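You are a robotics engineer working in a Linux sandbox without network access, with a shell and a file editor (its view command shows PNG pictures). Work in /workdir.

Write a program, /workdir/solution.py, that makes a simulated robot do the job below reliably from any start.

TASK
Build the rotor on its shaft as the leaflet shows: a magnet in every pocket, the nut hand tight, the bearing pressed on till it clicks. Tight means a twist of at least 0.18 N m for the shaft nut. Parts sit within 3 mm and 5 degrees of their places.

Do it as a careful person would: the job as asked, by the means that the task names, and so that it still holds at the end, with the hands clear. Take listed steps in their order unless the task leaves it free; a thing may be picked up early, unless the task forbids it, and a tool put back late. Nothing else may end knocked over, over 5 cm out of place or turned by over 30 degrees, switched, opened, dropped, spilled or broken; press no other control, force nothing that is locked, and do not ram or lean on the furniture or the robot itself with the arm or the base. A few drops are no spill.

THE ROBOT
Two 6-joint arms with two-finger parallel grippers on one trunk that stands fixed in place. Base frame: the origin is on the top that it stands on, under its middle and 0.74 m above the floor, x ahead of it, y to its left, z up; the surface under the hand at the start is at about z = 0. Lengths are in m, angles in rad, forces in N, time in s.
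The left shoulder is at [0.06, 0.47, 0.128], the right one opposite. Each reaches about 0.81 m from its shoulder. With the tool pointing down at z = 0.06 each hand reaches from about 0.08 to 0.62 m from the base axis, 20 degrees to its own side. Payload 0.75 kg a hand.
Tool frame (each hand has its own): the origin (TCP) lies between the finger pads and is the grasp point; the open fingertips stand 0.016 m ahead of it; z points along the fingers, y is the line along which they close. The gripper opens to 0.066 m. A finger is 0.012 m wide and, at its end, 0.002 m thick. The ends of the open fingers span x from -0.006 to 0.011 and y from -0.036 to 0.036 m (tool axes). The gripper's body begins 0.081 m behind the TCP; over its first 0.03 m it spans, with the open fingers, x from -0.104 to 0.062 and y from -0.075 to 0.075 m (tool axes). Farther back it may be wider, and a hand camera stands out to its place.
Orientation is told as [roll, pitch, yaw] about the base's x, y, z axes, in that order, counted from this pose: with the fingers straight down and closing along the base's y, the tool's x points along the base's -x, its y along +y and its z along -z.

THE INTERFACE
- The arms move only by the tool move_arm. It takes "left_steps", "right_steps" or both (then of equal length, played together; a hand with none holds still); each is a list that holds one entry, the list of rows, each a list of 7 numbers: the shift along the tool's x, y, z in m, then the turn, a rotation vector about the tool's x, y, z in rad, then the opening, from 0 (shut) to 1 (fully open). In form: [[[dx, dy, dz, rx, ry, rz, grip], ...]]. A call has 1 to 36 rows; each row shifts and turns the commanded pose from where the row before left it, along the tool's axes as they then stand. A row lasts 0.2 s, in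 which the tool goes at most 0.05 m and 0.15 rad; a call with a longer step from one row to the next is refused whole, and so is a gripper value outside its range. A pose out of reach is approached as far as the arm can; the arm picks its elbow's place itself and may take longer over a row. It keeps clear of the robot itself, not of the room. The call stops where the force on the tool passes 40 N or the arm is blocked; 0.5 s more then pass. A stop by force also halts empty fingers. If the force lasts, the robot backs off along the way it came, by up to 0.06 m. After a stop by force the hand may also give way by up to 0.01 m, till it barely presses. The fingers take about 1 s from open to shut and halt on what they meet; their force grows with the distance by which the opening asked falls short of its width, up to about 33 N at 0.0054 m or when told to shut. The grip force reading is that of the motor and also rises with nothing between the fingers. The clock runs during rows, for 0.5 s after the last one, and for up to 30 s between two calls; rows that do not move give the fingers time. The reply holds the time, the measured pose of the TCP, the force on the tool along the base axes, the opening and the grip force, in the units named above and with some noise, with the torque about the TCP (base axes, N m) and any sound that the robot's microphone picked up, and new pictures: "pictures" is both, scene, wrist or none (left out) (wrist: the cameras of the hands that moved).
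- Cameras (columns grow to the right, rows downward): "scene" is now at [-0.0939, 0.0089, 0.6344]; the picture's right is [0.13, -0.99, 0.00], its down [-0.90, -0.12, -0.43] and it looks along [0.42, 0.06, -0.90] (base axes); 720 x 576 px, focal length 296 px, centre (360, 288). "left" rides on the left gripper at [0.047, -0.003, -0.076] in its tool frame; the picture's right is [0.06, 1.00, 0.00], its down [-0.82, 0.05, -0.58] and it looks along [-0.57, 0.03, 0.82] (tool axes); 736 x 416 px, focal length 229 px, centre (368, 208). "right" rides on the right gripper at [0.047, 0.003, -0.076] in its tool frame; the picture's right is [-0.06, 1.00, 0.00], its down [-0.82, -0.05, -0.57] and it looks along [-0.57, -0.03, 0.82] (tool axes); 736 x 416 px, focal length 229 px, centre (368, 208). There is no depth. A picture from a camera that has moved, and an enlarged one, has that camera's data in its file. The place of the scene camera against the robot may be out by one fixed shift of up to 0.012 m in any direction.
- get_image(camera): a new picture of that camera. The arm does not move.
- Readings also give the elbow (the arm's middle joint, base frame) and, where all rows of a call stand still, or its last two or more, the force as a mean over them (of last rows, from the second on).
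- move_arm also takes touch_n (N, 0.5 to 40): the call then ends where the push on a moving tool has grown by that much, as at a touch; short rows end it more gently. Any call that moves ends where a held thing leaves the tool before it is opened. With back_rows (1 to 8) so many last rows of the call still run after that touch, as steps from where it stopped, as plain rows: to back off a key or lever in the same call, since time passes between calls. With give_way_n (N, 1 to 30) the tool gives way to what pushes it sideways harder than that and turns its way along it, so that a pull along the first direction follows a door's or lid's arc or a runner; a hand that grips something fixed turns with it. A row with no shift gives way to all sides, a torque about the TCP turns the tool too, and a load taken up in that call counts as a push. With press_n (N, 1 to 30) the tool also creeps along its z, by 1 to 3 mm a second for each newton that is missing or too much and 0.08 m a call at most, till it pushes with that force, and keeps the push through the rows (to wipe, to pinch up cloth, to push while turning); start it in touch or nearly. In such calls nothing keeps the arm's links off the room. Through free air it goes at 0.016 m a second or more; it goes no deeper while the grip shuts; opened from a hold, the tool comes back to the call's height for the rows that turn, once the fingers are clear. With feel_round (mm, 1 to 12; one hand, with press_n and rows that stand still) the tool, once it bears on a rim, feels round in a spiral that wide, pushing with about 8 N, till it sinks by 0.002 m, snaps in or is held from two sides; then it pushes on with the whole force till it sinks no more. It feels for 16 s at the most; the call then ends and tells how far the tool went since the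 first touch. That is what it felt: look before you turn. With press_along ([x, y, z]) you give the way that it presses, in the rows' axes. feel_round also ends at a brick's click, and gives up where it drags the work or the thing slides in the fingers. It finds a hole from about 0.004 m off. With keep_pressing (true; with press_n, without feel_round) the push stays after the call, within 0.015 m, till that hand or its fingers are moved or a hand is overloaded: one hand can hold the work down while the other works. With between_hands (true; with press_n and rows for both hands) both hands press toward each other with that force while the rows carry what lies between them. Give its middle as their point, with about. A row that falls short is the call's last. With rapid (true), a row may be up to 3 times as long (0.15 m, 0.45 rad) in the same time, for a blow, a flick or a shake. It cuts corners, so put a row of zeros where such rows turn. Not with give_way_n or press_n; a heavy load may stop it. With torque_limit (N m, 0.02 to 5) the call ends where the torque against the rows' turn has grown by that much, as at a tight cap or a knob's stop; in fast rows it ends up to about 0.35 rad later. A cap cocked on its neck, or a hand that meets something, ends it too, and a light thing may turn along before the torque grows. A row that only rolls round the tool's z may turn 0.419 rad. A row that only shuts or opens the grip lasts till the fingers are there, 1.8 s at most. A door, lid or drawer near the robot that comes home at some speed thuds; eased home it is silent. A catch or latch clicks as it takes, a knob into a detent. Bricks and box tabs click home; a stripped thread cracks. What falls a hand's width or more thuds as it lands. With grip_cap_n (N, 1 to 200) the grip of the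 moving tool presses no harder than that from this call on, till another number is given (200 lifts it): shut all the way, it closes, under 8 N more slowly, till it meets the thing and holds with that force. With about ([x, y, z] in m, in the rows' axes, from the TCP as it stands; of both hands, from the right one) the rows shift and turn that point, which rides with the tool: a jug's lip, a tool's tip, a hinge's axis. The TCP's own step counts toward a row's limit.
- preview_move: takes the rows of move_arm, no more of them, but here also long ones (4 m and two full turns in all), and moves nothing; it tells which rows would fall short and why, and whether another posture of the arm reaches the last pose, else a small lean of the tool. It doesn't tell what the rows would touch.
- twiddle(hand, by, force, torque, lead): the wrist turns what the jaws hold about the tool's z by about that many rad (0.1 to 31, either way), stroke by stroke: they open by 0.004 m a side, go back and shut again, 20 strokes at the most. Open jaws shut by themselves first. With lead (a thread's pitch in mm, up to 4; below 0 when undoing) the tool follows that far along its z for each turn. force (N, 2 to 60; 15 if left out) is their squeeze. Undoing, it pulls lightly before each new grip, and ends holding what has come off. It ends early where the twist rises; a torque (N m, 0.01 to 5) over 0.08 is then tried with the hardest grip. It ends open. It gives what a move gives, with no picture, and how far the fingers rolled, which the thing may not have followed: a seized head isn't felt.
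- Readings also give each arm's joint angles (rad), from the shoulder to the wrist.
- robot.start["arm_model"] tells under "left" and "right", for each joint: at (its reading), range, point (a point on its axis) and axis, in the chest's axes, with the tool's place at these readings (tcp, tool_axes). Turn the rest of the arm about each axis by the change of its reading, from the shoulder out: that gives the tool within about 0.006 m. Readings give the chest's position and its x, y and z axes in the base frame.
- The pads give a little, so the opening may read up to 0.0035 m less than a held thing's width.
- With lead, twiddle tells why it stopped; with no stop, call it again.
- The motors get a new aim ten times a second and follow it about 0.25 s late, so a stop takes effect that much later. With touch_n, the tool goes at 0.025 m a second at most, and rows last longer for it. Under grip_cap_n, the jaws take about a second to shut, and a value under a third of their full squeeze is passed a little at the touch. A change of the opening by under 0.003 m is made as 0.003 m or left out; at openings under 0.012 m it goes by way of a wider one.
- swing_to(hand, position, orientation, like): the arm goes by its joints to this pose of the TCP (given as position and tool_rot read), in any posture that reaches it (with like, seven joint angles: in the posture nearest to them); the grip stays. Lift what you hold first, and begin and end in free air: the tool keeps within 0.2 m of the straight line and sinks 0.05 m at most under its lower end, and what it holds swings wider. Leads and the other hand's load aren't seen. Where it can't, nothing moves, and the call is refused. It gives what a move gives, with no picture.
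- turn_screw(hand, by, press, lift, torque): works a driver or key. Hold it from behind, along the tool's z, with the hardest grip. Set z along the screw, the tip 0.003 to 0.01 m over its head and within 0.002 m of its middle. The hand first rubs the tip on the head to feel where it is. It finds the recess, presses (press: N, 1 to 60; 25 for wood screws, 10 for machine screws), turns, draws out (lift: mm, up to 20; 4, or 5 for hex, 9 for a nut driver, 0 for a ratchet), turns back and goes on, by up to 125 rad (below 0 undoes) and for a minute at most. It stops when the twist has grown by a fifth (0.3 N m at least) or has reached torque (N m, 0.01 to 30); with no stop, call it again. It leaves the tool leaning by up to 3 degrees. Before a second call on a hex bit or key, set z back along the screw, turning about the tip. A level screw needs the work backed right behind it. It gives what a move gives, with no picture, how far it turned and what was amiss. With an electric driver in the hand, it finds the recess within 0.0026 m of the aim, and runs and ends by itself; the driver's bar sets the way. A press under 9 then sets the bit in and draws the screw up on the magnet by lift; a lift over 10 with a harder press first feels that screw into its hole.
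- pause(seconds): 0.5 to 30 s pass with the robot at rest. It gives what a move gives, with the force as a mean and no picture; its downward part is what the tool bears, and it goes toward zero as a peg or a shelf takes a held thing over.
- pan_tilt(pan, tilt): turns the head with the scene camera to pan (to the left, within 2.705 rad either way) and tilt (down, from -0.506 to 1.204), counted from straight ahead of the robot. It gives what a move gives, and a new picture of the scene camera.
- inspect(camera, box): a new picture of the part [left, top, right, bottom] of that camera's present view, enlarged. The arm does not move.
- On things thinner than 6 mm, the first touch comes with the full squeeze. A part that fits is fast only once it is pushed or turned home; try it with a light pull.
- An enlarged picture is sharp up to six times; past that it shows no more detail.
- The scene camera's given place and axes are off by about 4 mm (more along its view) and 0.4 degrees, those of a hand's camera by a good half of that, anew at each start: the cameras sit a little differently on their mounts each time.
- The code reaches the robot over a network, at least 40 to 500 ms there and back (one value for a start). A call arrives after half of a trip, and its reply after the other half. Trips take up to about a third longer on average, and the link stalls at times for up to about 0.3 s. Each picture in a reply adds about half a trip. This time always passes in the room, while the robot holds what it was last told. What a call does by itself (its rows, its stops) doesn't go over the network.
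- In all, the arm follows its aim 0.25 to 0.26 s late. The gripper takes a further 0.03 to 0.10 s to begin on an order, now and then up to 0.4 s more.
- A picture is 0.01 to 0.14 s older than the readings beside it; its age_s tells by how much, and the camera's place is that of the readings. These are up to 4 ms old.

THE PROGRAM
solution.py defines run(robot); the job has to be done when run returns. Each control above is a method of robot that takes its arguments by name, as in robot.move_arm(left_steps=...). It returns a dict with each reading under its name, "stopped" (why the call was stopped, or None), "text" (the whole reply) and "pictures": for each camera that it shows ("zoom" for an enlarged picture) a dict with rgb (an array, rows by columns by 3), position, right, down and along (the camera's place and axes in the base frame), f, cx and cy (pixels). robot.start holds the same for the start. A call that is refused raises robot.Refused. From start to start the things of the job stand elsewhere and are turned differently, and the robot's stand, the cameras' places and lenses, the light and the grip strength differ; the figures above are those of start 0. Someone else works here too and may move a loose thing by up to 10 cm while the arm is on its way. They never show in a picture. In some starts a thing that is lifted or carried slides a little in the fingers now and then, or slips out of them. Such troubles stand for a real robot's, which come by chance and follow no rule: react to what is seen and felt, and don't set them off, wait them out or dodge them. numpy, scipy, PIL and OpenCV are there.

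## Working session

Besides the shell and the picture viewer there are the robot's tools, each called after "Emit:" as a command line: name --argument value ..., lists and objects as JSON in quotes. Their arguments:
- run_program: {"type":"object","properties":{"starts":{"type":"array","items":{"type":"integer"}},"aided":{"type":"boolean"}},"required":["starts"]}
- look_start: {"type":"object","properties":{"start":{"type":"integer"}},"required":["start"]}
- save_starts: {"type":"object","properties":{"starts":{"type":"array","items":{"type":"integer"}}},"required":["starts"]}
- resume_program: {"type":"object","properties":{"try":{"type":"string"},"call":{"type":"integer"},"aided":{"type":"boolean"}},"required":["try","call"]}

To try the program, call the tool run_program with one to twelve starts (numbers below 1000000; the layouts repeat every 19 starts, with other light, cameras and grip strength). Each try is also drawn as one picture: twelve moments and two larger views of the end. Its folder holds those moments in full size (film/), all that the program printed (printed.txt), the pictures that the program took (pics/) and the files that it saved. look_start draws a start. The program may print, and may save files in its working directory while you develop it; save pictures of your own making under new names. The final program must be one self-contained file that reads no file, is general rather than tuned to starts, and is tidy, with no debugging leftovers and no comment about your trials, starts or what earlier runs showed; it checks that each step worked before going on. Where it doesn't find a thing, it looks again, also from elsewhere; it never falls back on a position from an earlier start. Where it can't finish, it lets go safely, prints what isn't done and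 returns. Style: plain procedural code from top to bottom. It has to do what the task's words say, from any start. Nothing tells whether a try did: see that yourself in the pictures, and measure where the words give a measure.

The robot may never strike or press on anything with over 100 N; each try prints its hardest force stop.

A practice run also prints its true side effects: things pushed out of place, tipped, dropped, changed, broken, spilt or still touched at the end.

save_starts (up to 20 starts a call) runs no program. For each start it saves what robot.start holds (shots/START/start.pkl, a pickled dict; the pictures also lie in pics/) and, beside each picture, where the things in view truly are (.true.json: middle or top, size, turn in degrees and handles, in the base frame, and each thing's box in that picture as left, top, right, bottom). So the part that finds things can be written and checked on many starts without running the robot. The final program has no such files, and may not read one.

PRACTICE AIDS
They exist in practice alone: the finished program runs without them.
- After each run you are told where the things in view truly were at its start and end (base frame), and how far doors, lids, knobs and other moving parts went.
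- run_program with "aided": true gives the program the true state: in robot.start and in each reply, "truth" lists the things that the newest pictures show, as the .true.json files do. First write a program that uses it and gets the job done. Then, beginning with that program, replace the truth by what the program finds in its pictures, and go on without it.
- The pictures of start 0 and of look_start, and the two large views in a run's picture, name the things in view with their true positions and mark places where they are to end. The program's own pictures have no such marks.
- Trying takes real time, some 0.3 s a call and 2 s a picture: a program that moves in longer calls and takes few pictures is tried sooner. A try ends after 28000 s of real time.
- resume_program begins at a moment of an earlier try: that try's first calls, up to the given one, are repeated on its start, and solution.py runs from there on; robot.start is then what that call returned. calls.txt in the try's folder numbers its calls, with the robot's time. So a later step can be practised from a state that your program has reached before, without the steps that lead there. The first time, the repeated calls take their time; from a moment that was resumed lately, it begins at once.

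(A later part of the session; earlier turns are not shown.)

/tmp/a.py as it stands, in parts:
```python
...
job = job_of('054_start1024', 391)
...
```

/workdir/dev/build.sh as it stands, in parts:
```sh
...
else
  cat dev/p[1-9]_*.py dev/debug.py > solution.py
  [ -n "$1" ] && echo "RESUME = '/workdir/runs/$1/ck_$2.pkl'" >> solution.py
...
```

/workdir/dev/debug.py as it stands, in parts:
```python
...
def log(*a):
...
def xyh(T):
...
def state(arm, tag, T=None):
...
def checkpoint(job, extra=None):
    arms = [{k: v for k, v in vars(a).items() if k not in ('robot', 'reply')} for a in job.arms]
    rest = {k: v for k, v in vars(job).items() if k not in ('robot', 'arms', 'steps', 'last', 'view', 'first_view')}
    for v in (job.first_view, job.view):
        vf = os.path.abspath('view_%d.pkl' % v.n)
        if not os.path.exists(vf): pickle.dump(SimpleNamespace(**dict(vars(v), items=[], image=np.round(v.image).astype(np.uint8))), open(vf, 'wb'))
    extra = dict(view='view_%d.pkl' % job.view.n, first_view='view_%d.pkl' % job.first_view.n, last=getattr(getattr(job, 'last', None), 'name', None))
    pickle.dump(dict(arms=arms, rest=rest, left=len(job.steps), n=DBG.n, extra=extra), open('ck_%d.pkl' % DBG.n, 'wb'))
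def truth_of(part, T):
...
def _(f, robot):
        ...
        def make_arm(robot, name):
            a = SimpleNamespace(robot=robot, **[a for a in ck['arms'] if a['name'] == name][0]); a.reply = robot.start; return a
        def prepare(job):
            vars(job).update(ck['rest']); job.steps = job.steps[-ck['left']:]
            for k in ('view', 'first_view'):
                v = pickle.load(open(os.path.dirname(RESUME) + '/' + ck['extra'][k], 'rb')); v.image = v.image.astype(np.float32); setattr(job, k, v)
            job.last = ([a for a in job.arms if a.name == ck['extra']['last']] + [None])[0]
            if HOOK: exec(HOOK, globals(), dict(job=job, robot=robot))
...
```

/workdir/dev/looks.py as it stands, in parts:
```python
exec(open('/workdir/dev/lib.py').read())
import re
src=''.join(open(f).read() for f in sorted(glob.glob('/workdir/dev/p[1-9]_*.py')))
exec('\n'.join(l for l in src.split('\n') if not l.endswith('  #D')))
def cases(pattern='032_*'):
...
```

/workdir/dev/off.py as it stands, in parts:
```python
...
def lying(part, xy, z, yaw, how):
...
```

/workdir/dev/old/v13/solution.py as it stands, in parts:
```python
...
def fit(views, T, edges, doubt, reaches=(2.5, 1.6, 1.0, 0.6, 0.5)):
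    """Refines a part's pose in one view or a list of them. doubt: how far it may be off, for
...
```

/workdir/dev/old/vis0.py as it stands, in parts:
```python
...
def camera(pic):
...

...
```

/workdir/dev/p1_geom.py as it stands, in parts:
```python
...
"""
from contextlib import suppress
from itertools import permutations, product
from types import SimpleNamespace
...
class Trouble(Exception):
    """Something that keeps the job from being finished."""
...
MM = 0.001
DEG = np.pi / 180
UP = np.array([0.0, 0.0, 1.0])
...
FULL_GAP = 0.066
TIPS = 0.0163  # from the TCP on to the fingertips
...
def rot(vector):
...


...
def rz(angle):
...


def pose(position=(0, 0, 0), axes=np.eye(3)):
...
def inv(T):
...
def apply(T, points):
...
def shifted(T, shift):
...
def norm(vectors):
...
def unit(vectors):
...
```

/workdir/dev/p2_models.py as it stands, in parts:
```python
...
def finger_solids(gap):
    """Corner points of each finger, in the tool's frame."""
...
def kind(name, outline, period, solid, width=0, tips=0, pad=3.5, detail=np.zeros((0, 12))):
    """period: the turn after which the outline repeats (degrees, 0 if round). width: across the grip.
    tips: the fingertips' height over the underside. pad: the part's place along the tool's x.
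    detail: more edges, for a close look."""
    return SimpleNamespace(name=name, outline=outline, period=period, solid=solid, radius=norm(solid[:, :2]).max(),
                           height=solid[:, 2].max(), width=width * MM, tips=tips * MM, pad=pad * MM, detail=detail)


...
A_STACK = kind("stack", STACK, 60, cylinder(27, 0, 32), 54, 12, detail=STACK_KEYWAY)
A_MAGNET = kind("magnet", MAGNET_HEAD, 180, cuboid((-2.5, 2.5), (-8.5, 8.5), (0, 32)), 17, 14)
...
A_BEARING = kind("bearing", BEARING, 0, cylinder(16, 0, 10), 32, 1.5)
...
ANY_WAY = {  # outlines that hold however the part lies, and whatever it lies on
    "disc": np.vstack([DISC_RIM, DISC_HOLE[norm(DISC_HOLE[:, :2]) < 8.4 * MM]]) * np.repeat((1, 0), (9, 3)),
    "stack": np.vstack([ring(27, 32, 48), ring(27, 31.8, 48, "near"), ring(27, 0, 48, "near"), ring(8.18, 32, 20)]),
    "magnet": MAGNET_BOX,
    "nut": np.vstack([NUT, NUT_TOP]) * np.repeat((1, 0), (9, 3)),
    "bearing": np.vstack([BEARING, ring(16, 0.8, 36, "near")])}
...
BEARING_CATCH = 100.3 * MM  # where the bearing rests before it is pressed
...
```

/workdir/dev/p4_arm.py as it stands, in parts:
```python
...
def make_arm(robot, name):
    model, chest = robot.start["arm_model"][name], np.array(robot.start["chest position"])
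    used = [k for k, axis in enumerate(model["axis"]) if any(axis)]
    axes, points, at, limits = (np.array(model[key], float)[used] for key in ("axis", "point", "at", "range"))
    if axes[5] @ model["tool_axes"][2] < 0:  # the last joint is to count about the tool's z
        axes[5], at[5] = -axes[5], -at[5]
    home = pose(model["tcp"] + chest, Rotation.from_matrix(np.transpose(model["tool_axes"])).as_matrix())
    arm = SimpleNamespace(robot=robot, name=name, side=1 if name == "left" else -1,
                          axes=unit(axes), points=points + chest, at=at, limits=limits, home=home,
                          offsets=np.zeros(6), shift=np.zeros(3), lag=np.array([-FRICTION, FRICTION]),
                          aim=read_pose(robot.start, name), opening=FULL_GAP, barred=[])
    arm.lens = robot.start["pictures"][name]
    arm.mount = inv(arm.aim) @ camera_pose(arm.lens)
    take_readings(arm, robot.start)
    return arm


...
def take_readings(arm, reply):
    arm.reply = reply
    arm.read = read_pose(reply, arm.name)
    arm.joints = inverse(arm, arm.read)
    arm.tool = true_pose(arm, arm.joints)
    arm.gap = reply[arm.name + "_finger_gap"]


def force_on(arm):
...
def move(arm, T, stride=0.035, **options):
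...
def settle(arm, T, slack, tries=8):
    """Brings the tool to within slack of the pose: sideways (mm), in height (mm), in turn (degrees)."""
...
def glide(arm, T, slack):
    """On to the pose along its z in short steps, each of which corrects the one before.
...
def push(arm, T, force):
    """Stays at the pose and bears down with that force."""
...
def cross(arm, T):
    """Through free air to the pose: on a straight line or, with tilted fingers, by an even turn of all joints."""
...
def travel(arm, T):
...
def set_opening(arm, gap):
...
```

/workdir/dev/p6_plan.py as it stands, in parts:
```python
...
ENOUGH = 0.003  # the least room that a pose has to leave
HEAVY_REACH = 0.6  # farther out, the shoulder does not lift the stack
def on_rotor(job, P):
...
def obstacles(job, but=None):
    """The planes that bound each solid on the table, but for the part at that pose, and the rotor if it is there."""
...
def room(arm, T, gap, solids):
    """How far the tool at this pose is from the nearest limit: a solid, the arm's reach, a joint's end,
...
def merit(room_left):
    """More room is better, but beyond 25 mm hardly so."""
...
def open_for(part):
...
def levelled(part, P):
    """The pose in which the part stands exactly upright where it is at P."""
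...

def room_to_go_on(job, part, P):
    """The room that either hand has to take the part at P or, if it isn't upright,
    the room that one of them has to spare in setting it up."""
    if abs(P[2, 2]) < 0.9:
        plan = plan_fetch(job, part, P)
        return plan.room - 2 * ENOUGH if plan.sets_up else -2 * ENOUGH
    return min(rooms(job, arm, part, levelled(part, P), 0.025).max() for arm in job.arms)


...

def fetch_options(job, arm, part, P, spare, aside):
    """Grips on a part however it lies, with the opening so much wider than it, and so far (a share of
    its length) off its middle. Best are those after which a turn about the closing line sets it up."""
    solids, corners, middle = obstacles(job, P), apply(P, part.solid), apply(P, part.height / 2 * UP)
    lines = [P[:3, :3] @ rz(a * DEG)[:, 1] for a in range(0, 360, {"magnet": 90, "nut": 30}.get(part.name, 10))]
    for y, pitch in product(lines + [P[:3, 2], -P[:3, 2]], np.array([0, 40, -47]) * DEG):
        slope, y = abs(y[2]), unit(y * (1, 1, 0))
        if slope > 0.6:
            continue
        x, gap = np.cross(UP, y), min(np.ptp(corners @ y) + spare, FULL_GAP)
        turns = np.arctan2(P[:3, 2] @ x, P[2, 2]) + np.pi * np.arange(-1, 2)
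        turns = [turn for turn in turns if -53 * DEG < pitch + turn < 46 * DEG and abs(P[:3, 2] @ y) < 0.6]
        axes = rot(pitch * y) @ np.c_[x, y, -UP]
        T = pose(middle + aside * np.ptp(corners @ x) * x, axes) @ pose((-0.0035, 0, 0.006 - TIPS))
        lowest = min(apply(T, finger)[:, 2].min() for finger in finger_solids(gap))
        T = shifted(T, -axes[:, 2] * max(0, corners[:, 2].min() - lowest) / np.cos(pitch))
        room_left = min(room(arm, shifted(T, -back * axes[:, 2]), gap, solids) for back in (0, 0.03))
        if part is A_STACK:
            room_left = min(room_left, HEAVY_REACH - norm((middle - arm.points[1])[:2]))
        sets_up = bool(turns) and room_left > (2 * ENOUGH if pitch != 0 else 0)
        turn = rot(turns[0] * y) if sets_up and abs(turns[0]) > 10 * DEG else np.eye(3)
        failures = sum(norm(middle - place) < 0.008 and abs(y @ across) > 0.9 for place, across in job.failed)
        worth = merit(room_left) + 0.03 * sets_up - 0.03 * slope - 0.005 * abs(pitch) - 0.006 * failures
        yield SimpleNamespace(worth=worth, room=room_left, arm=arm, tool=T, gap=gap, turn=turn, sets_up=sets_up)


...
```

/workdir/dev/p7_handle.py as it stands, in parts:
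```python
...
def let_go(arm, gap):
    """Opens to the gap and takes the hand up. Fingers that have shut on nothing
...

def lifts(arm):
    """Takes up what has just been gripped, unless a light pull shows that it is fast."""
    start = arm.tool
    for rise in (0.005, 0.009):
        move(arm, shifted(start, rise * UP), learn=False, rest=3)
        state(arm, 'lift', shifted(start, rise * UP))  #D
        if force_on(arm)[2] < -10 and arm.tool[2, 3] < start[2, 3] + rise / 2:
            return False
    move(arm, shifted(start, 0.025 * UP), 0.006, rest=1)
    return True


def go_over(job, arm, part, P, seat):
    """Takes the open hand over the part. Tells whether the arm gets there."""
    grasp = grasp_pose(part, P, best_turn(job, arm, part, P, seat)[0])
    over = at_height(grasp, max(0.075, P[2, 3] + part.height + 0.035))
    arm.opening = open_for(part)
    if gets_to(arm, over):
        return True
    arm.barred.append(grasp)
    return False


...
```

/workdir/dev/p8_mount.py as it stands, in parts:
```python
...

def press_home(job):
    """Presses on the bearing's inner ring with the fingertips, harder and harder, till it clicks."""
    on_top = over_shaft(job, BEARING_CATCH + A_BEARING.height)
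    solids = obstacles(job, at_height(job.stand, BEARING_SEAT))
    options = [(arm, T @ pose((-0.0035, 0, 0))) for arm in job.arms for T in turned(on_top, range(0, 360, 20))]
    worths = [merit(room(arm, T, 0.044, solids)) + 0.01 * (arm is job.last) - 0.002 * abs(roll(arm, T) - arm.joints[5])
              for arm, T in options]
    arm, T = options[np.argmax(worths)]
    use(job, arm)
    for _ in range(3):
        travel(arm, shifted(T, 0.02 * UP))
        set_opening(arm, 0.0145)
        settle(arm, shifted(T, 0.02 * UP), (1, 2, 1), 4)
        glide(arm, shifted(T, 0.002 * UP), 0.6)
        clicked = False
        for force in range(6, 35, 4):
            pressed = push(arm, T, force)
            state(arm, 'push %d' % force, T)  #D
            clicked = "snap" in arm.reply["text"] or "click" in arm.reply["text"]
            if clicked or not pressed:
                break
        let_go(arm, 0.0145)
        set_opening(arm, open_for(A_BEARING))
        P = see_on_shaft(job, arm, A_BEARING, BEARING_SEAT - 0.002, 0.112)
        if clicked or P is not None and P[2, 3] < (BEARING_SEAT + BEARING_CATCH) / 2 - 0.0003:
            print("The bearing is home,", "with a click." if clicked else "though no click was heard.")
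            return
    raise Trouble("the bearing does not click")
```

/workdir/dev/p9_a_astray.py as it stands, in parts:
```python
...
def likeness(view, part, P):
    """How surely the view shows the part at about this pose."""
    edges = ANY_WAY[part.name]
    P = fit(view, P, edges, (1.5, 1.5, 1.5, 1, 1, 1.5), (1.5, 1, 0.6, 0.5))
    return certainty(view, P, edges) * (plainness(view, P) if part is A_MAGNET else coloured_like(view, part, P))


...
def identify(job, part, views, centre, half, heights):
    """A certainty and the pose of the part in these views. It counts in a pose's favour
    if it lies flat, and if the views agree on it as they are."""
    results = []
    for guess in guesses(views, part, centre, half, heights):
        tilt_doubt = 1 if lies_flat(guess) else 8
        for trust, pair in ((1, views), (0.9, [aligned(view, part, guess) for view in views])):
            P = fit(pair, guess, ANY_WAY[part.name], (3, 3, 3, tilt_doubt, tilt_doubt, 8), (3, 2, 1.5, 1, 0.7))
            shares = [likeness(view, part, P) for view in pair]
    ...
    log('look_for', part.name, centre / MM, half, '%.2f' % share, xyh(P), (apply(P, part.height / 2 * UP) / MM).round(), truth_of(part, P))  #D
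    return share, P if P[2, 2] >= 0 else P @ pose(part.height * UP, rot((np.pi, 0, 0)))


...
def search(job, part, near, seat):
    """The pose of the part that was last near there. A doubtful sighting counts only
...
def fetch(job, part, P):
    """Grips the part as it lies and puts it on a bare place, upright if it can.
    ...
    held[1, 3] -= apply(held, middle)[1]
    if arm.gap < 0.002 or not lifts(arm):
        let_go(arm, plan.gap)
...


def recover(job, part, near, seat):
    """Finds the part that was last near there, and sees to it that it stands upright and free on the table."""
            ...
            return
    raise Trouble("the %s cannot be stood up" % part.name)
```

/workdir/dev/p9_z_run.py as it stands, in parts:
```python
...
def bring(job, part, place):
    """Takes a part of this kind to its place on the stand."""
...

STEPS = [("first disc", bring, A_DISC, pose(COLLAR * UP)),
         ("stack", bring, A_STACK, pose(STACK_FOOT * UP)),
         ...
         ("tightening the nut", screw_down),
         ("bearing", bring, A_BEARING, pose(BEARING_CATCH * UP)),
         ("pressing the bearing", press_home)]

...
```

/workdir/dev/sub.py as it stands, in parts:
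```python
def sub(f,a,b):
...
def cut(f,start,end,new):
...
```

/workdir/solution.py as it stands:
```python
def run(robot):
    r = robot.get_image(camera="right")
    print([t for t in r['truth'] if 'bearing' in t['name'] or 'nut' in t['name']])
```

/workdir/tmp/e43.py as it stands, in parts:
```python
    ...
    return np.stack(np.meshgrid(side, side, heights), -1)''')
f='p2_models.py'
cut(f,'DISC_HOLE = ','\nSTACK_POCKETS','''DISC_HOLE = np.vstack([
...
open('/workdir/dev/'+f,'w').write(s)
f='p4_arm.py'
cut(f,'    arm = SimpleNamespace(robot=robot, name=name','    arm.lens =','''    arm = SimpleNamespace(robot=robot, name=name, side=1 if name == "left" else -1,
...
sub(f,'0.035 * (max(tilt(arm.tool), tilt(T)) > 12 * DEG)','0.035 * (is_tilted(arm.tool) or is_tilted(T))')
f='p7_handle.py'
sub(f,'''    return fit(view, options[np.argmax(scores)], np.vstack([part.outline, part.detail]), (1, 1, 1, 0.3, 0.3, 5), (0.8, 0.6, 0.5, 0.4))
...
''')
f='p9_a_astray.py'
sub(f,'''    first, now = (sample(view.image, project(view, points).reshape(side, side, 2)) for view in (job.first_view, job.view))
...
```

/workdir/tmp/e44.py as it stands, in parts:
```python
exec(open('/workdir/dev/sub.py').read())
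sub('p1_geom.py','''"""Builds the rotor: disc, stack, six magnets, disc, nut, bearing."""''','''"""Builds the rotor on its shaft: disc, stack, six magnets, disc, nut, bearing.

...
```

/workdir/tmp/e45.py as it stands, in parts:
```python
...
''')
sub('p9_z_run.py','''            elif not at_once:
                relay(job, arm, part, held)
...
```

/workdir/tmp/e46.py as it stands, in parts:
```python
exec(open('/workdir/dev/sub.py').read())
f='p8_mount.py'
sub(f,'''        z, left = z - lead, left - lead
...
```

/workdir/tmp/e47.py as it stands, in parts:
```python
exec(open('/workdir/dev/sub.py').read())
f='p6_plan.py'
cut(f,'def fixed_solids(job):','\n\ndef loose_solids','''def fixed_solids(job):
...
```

```bash
cd /workdir; grep -h -B2 -A1 'heard: snap' runs/0[45]*/log.txt | grep push | awk '{for(i=1;i<=NF;i++) if($i=="gap") printf "%s:%s ", $(3+($2~/s\]/?1:2)), $(i-1)}'; echo; cat > /tmp/e.py <<'EOF'
exec(open('/workdir/dev/sub.py').read())
# models
sub('p2_models.py','''    detail: more edges, for a close look."""
    return SimpleNamespace(name=name, outline=outline, period=period, solid=solid, radius=norm(solid[:, :2]).max(),
                           height=solid[:, 2].max(), width=width * MM, tips=tips * MM, pad=pad * MM, detail=detail)
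''','''    detail: more edges, for a close look. A part is sided where it matters which of its faces is up."""
    return SimpleNamespace(name=name, outline=outline, period=period, solid=solid, detail=detail, sided=False,
                           radius=norm(solid[:, :2]).max(), height=solid[:, 2].max(),
                           width=width * MM, tips=tips * MM, pad=pad * MM)
''')
# arm
sub('p4_arm.py','opening=FULL_GAP, barred=[])','opening=FULL_GAP, barred=[], clicked=False)')
sub('p4_arm.py','''    arm.gap = reply[arm.name + "_finger_gap"]
''','''    arm.gap = reply[arm.name + "_finger_gap"]
    arm.clicked |= bool(re.search("heard:.*(snap|click)", reply["text"]))
''')
sub('p1_geom.py','from contextlib import suppress\n','import re\nfrom contextlib import suppress\n')
# planning
sub('p6_plan.py','''def room_to_go_on(job, part, P):''','''def overturned(part, P):
    """The pose in which the part fills the same space with its faces swapped."""
    return P @ pose(part.height * UP, rot((np.pi, 0, 0)))


def room_to_go_on(job, part, P):''')
cut('p6_plan.py','def fetch_options(',None,'''def righting_turns(part, P, y):
    """The turns about the level line y that set the part up or, if it is sided, bring its upper face further up."""
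    if part.sided:
        return [turn for turn in (-np.pi / 2, np.pi / 2) if (rot(turn * y) @ P[:3, 2])[2] > P[2, 2] + 0.7]
    return np.arctan2(P[:3, 2] @ np.cross(UP, y), P[2, 2]) + np.pi * np.arange(-1, 2)


def fetch_options(job, arm, part, P, spare, aside, pitches, skews):
    """Grips on a part however it lies: with the opening so much wider than it, so far (a share of its length) off
    its middle, leaning by these pitches and askew by these angles. Best are those that allow a righting turn."""
    solids, corners, middle = obstacles(job, P), apply(P, part.solid), apply(P, part.height / 2 * UP)
    lines = [P[:3, :3] @ rz(a * DEG)[:, 1] for a in range(0, 360, {"magnet": 90, "nut": 30}.get(part.name, 10))]
    for y, pitch, skew in product(lines + [P[:3, 2], -P[:3, 2]], np.radians(pitches), np.radians(skews)):
        slope, y = abs(y[2]), rz(skew) @ unit(y * (1, 1, 0))
        if slope > 0.6:
            continue
        x, gap = np.cross(UP, y), min(np.ptp(corners @ y) + spare, FULL_GAP)
        turns = [turn for turn in righting_turns(part, P, y) if -53 * DEG < pitch + turn < 46 * DEG]
        axes = rot(pitch * y) @ np.c_[x, y, -UP]
        T = pose(middle + aside * np.ptp(corners @ x) * x, axes) @ pose((-0.0035, 0, 0.006 - TIPS))
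        lowest = min(apply(T, finger)[:, 2].min() for finger in finger_solids(gap))
        T = shifted(T, -axes[:, 2] * max(0, corners[:, 2].min() - lowest) / np.cos(pitch))
        room_left = min(room(arm, shifted(T, -back * axes[:, 2]), gap, solids) for back in (0, 0.03))
        if part is A_STACK:
            room_left = min(room_left, HEAVY_REACH - norm((middle - arm.points[1])[:2]))
        sets_up = bool(turns) and abs(P[:3, 2] @ y) < 0.6 and room_left > (2 * ENOUGH if pitch != 0 else 0)
        turn = rot(turns[0] * y) if sets_up and abs(turns[0]) > 10 * DEG else np.eye(3)
        failures = sum(norm(middle - place) < 0.008 and abs(y @ across) > 0.9 for place, across in job.failed)
        flaws = 0.03 * slope + 0.005 * abs(pitch) + 0.012 * abs(skew) + 0.008 * abs(aside) + 0.006 * failures
        worth = merit(room_left) + 0.03 * sets_up - flaws
        yield SimpleNamespace(worth=worth, room=room_left, arm=arm, tool=T, gap=gap, turn=turn, sets_up=sets_up)


def plan_fetch(job, part, P):
    """The best grip on a part however it lies. Narrow and slanting ones are tried only where it is cramped."""
    slants = 0, 14, -14, 23, -23, 32, -34, 40, -47
    manners = [(0.012, 0, (0, 40, -47), (0,)), (0.007, 0, slants, (0,))]
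    if part is A_MAGNET:
        manners += [(0.007, 0, slants, (15, -15))] + [(0.007, aside, slants, (0, 15, -15)) for aside in (0.3, -0.3)]
    options = []
    for manner in manners:
        options += [option for arm in job.arms for option in fetch_options(job, arm, part, P, *manner)]
        best = max(options, key=lambda option: option.worth)
        if best.worth > 3 * ENOUGH and best.room > ENOUGH:
            break
    return best


''')
# lifting
cut('p7_handle.py','def lifts(arm):','def go_over','''def lifts(arm, way):
    """Takes up what has just been gripped, along the way, unless a light pull shows that it is fast."""
    start = arm.tool
    for rise in (0.005, 0.009):
        move(arm, shifted(start, rise * way), learn=False, rest=3)
        state(arm, 'lift', shifted(start, rise * way))  #D
        if force_on(arm)[2] < -10 and arm.tool[2, 3] < start[2, 3] + rise * way[2] / 2:
            return False
    move(arm, shifted(start, 0.025 * way), 0.006, rest=1)
    return True


''')
sub('p9_a_astray.py','not lifts(arm):','not lifts(arm, UP if on_rotor(job, P) else -T[:3, 2]):')
sub('p9_a_astray.py','return share, P if P[2, 2] >= 0 else P @ pose(part.height * UP, rot((np.pi, 0, 0)))','return share, P if P[2, 2] >= 0 else overturned(part, P)')
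sub('p9_a_astray.py','''    edges = ANY_WAY[part.name]
    P = fit(view, P, edges, (1.5''','''    edges = ANY_WAY[part.name]
    if apply(inv(P), view.camera[:3, 3])[2] < 0:
        P = overturned(part, P)
    P = fit(view, P, edges, (1.5''')
sub('p9_a_astray.py','''    raise Trouble("the %s cannot be stood up" % part.name)
''','''    raise Trouble("the %s cannot be stood up" % part.name)


def turn_over(job, part):
    """Turns the part that stands on the table onto its edge, and from there onto its other face."""
    P, sided = overturned(part, job.lying[part.name].pop()), SimpleNamespace(**dict(vars(part), sided=True))
    for _ in range(4):
        try:
            P = fetch(job, sided, P)
        except Slipped:
            log('SLIPPED in turn_over', xyh(job.last.tool))  #D
            let_go(job.last, open_for(part))
            return
        if P is None:
            return
        if P[2, 2] > 0.9:
            job.lying[part.name].append(levelled(part, P))
            return
''')
# pressing
cut('p8_mount.py','''    for _ in range(3):
        travel(arm, shifted(T, 0.02 * UP))
        set_opening(arm, 0.0145)''',None,'''    travel(arm, shifted(T, 0.02 * UP))
    set_opening(arm, 0.0145)
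    settle(arm, shifted(T, 0.02 * UP), (1, 2, 1), 4)
    glide(arm, shifted(T, 0.002 * UP), 0.6)
    for force in range(6, 35, 4):
        pressed = push(arm, T, force)
        state(arm, 'push %d' % force, T)  #D
        if arm.clicked or not pressed or force_on(arm)[2] > 31:
            break
    let_go(arm, 0.0145)
    return any(hand.clicked for hand in job.arms)


''')
sub('p8_mount.py','''def press_home(job):
    """Presses on the bearing's inner ring with the fingertips, harder and harder, till it clicks."""''','''def press_home(job):
    """Presses on the bearing's inner ring with the fingertips, harder and harder. Tells whether it has clicked."""''')
sub('p9_z_run.py','''STEPS = [''','''def fit_bearing(job):
    """Puts the bearing on and presses it till it clicks. Its faces look alike, but it clicks one way up only:
    if it stays silent, it is taken off, turned over and put on again."""
    place = pose(BEARING_CATCH * UP)
    for arm in job.arms:
        arm.clicked = False
    for _ in range(5):
        bring(job, A_BEARING, place)
        if any(press_home(job) for _ in range(2)):
            print("The bearing is home, with a click.")
            return
        job.built.pop()
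        recover(job, A_BEARING, (job.stand @ place)[:3, 3], job.stand @ place)
        turn_over(job, A_BEARING)
    raise Trouble("the bearing does not click")


STEPS = [''')
sub('p9_z_run.py','''         ("bearing", bring, A_BEARING, pose(BEARING_CATCH * UP)),
         ("pressing the bearing", press_home)]''','''         ("bearing", fit_bearing)]''')
sub('debug.py',"job.steps = job.steps[-ck['left']:]","job.steps = job.steps[ck.get('done', 13 - ck['left']):]")
sub('debug.py',"left=len(job.steps),","left=len(job.steps) + 1, done=len(STEPS) - len(job.steps),")
sub('debug.py',"a.reply = robot.start; return a","a.reply = robot.start; a.clicked = False; return a")
EOF
python3 /tmp/e.py && dev/build.sh; export OMP_NUM_THREADS=1 OPENBLAS_NUM_THREADS=1; python3 /tmp/a.py 2>&1 | head -3;  N=8 python3 /tmp/b.py magnet; grep -n '=====' runs/054_start1035/log.txt
```

```text
6:16.71] 10:19.92] 14:23.39] 10:17.77] 14:21.49] 18:31.04] 10:16.65] 14:20.31] 18:26.54] 6:11.26] 10:18.33] 14:23.35] 6:16.71] 10:18.63] 14:28.73] 6:16.33] 10:20.17] 14:27.58] 6:13.86] 10:17.53] 14:23.9] 6:11.79] 10:15.64] 14:21.03] 6:13.07] 10:19.09] 14:21.8] 6:15.34] 10:19.83] 14:23.5] 10:17.25] 14:20.92] 18:30.18] 6:15.67] 10:20.36] 14:22.72] 6:14.32] 10:19.18] 14:24.2] 6:13.68] 10:17.93] 14:22.08] 6:13.37] 10:17.61] 14:21.85] 6:15.77] 10:19.12] 14:23.01] 6:11.07] 10:16.89] 14:22.44] 6:14.8] 10:18.74] 14:23.86] 6:14.59] 10:19.9] 14:24.88] 6:13.38] 10:17.78] 14:23.93] 6:13.07] 10:18.8] 14:21.03] 6:12.18] 10:18.16] 14:21.17] 10:17.07] 14:20.93] 18:28.52] 6:10.46] 10:18.28] 14:21.45] 10:17.78] 14:21.42] 18:27.54] 6:13.11] 10:15.89] 14:20.51] 6:12.68] 10:19.11] 14:24.57] 6:12.27] 10:16.43] 14:24.16] 
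[204.7   1.9   0.  179.5   0. ]
flat -20 right 0.005 0.009 [207.9 -43.8  30.6  70.  157. ] 0.039 [ 0.13  0.37 -0.92]
Traceback (most recent call last):
n 168 room>3mm 0.96  >0 0.98  >-5 0.99  >-15 1.00 time 3.0 max 6.2
127 x0.11 up r 42 az -149 room -7.3 lean 0
127 x0.11 side r 30 az -143 room -7.1 lean 14
132 x0.14 flat r 50 az -180 room -3.4 lean 0
132 x0.14 side r 33 az 140 room -1.1 lean 14
125 x0.26 side r 31 az -79 room 1.0 lean 23
130 x0.14 flat r 46 az -162 room 2.5 lean 14
130 x0.14 flat r 47 az -169 room 2.7 lean 14
122 x0.19 up r 31 az -113 room 3.3 lean 14
22:[ 30    44s] ===== first disc checkpoint 30
63:[ 81   139s] ===== stack checkpoint 81
123:[176   290s] ===== magnet 1 checkpoint 176
149:[209   339s] ===== magnet 2 checkpoint 209
175:[242   383s] ===== magnet 3 checkpoint 242
213:[291   460s] ===== magnet 4 checkpoint 291
239:[322   500s] ===== magnet 5 checkpoint 322
268:[356   551s] ===== magnet 6 checkpoint 356
292:[389   600s] ===== second disc checkpoint 389
324:[431   670s] ===== nut checkpoint 431
349:[465   722s] ===== tightening the nut checkpoint 465
410:[556   960s] ===== bearing checkpoint 556
444:[632  1080s] ===== pressing the bearing checkpoint 632
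```

```bash
cd /workdir; ls dev dev/old; wc -l dev/p*.py solution.py; cat dev/build.sh; cat dev/debug.py
```

```text
dev:
build.sh
check.py
dbg.py
debug.py
exp.sh
lg.sh
lib.py
looks.py
mont.py
off.py
old
p1_geom.py
p2_models.py
p3_vision.py
p4_arm.py
p5_look.py
p6_plan.py
p7_handle.py
p8_mount.py
p9_a_astray.py
p9_z_run.py
probe.py
rl.sh
show.py
sub.py
sum.sh

dev/old:
base0.py
e1.py
e2.py
e3.py
e4.py
e5.py
f1.py
f2.py
f3.py
f4.py
v10
v11
v12
v13
v3
v4
v5
v6
v7
v8
v9
vis0.py
   112 dev/p1_geom.py
   177 dev/p2_models.py
   221 dev/p3_vision.py
   307 dev/p4_arm.py
   155 dev/p5_look.py
   232 dev/p6_plan.py
   157 dev/p7_handle.py
   259 dev/p8_mount.py
   269 dev/p9_a_astray.py
   139 dev/p9_z_run.py
     5 dev/probe.py
  2137 solution.py
  4170 total
#!/bin/bash
# usage: build.sh            debug build
#        build.sh clean      final build
#        build.sh RUN CALL   debug build that resumes from a checkpoint
cd /workdir
if [ "$1" = clean ]; then cat dev/p[1-9]_*.py | grep -v '  #D$' > solution.py
else
  cat dev/p[1-9]_*.py dev/debug.py > solution.py
  [ -n "$1" ] && echo "RESUME = '/workdir/runs/$1/ck_$2.pkl'" >> solution.py
fi
python3 -m py_compile solution.py

# ================================================================ DEBUG
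import pickle, time, functools, os, traceback
from PIL import Image
np.set_printoptions(precision=2, suppress=True, linewidth=220)
U = np.repeat([MM, DEG], 3)
DBG = SimpleNamespace(log=open('log.txt', 'w'), n=0, robot=None, views=[], t=0.0, p=0)
def log(*a):
    print('[%3d %5.0fs]' % (DBG.n, DBG.t), *a, file=DBG.log); DBG.log.flush()
def xyh(T):
    return None if T is None else np.r_[T[:3, 3] / MM, heading(T) / DEG, lean(T) / DEG].round(1)
class Spy:
    def __init__(s, robot):
        s._r = robot; s.start = robot.start; s.Refused = robot.Refused
    def __getattr__(s, name):
        f = getattr(s._r, name)
        def g(**kw):
            DBG.n += 1
            r = f(**kw)
            if name in ('inspect', 'get_image', 'pan_tilt') or r.get('pictures'):
                META.setdefault('pics', {})[DBG.n] = DBG.p; DBG.p += len(r['pictures'])
            DBG.t = r.get('time_s', DBG.t); DBG.truth = r.get('truth', getattr(DBG, 'truth', None))
            extra = [l for l in r.get('text', '').split('\n') if not l.startswith(('time_s', 'left_', 'right_', 'chest', 'head', 'stops so far', 'truth', 'left joints', 'right joints'))]
            if name not in ('inspect', 'get_image') and (extra or r.get('stopped')): log('   >>', name, extra or r.get('stopped'))
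            return r
        return g
def wrapped(name):
    def deco(w):
        f = globals()[name]
        globals()[name] = functools.wraps(f)(lambda *a, **k: w(f, *a, **k))
    return deco
@wrapped('make_view')
def _(f, picture, camera):
    v = f(picture, camera); v.n = DBG.n; v.pic = {k: picture[k] for k in ('f', 'cx', 'cy')}; v.items = []; v.arm = None; v.truth = getattr(DBG, 'truth', None)
    DBG.views.append(v)
    if len(DBG.views) > 3: flush(DBG.views.pop(0))
    return v
@wrapped('hand_view')
def _(f, arm, *a, **k):
    v = f(arm, *a, **k); v.arm = dict(tool=arm.tool.copy(), gap=arm.gap, mount=arm.mount.copy(), name=arm.name); return v
@wrapped('support')
def _(f, view, T, edges):
    r = f(view, T, edges)
    if hasattr(view, 'items'): view.items.append((r, T, edges))
    return r
META = {}
def flush(v):
    best = {}
    for r, T, e in v.items:
        key = (len(e) // 30, tuple(np.round(T[:2, 3] / 0.03)))
        if key not in best or r[0] > best[key][0][0]: best[key] = (r, T, e)
    items = sorted(best.values(), key=lambda x: -x[0][0])[:12]
    META[v.n] = dict(truth=v.truth, camera=v.camera, pic=v.pic, arm=v.arm, items=[(r, T, e.astype(np.float32)) for r, T, e in items])
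    if v.image.shape[1] > 1000: Image.fromarray(np.clip(v.image ** 2 / 255, 0, 255).astype(np.uint8)).save('scene_%03d.jpg' % v.n, quality=95)
@wrapped('find_in_scene')
def _(f, view, part, *a, **k):
    t = time.process_time(); r = f(view, part, *a, **k); log('scene', part.name, [xyh(T) for T in r], '%.1fs' % (time.process_time() - t)); return r
@wrapped('locate')
def _(f, view, part, *a, **k):
    r = f(view, part, *a, **k); log('  locate', part.name, ['%.2f %s' % (s, xyh(T)[:4]) for s, T in r[:4]]); return r
@wrapped('solve_offsets')
def _(f, arm, stand, sights):
    before = difference(true_pose(arm, sights[-1][0]) @ sights[-1][1], stand) / U
    f(arm, stand, sights); log('calib', arm.name, 'miss', before, 'offsets', arm.offsets / DEG, arm.shift / MM)
@wrapped('face_key')
def _(f, stand, views):
    r = f(stand, views); log('stand', xyh(r)); return r
def state(arm, tag, T=None):
    r = arm.reply
    log('  ', tag, 'z %.1f' % (arm.tool[2, 3] / MM), '' if T is None else (difference(arm.tool, T) / U).round(1), 'F', r.get(arm.name + '_mean force', r.get(arm.name + '_wrist_force')), 'gap %.1f' % (arm.gap / MM))
@wrapped('drive')
def _(f, arm, path, rest=2, learn=True, **k):
    q0, a0, lag = arm.joints.copy(), inverse(arm, arm.aim), arm.lag.copy()
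    r = f(arm, path, rest, learn, **k)
    META.setdefault('drives', []).append(dict(n=DBG.n, arm=arm.name, q0=q0, a0=a0, goal=path[-1], rows=len(path), aim=inverse(arm, arm.aim), q1=arm.joints.copy(), lag=lag, learn=learn, done=r, gap=arm.gap, J=forward(arm, arm.joints)[1], w=np.r_[arm.reply.get(arm.name + '_mean force', arm.reply[arm.name + '_wrist_force']), arm.reply[arm.name + '_ft_torque']]))
    return r
RESUME = HOOK = None
def checkpoint(job, extra=None):
    arms = [{k: v for k, v in vars(a).items() if k not in ('robot', 'reply')} for a in job.arms]
    rest = {k: v for k, v in vars(job).items() if k not in ('robot', 'arms', 'steps', 'last', 'view', 'first_view')}
    for v in (job.first_view, job.view):
        vf = os.path.abspath('view_%d.pkl' % v.n)
        if not os.path.exists(vf): pickle.dump(SimpleNamespace(**dict(vars(v), items=[], image=np.round(v.image).astype(np.uint8))), open(vf, 'wb'))
    extra = dict(view='view_%d.pkl' % job.view.n, first_view='view_%d.pkl' % job.first_view.n, last=getattr(getattr(job, 'last', None), 'name', None))
    pickle.dump(dict(arms=arms, rest=rest, left=len(job.steps) + 1, done=len(STEPS) - len(job.steps), n=DBG.n, extra=extra), open('ck_%d.pkl' % DBG.n, 'wb'))
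def truth_of(part, T):
    ts = [t for t in (getattr(DBG, 'truth', None) or []) if part.name in t['name']]
    if not ts: return ''
    c = apply(T, (0, 0, part.height / 2)); t = min(ts, key=lambda t: norm(np.array(t['centre']) - c))
    return 'TRUE %s %s' % (np.round(np.array(t['centre']) * 1000).astype(int), t['yaw']) + (' tilt %s' % t['tilt'] if t.get('tilt') else '')
@wrapped('run')
def _(f, robot):
    global prepare, make_arm
    spy = Spy(robot)
    if RESUME:
        ck = pickle.load(open(RESUME, 'rb')); DBG.n = ck['n']
        def make_arm(robot, name):
            a = SimpleNamespace(robot=robot, **[a for a in ck['arms'] if a['name'] == name][0]); a.reply = robot.start; a.clicked = False; return a
        def prepare(job):
            vars(job).update(ck['rest']); job.steps = job.steps[ck.get('done', 13 - ck['left']):]
            for k in ('view', 'first_view'):
                v = pickle.load(open(os.path.dirname(RESUME) + '/' + ck['extra'][k], 'rb')); v.image = v.image.astype(np.float32); setattr(job, k, v)
            job.last = ([a for a in job.arms if a.name == ck['extra']['last']] + [None])[0]
            if HOOK: exec(HOOK, globals(), dict(job=job, robot=robot))
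    try:
        f(spy)
    finally:
        for v in DBG.views: flush(v)
        pickle.dump(META, open('meta.pkl', 'wb'))
```

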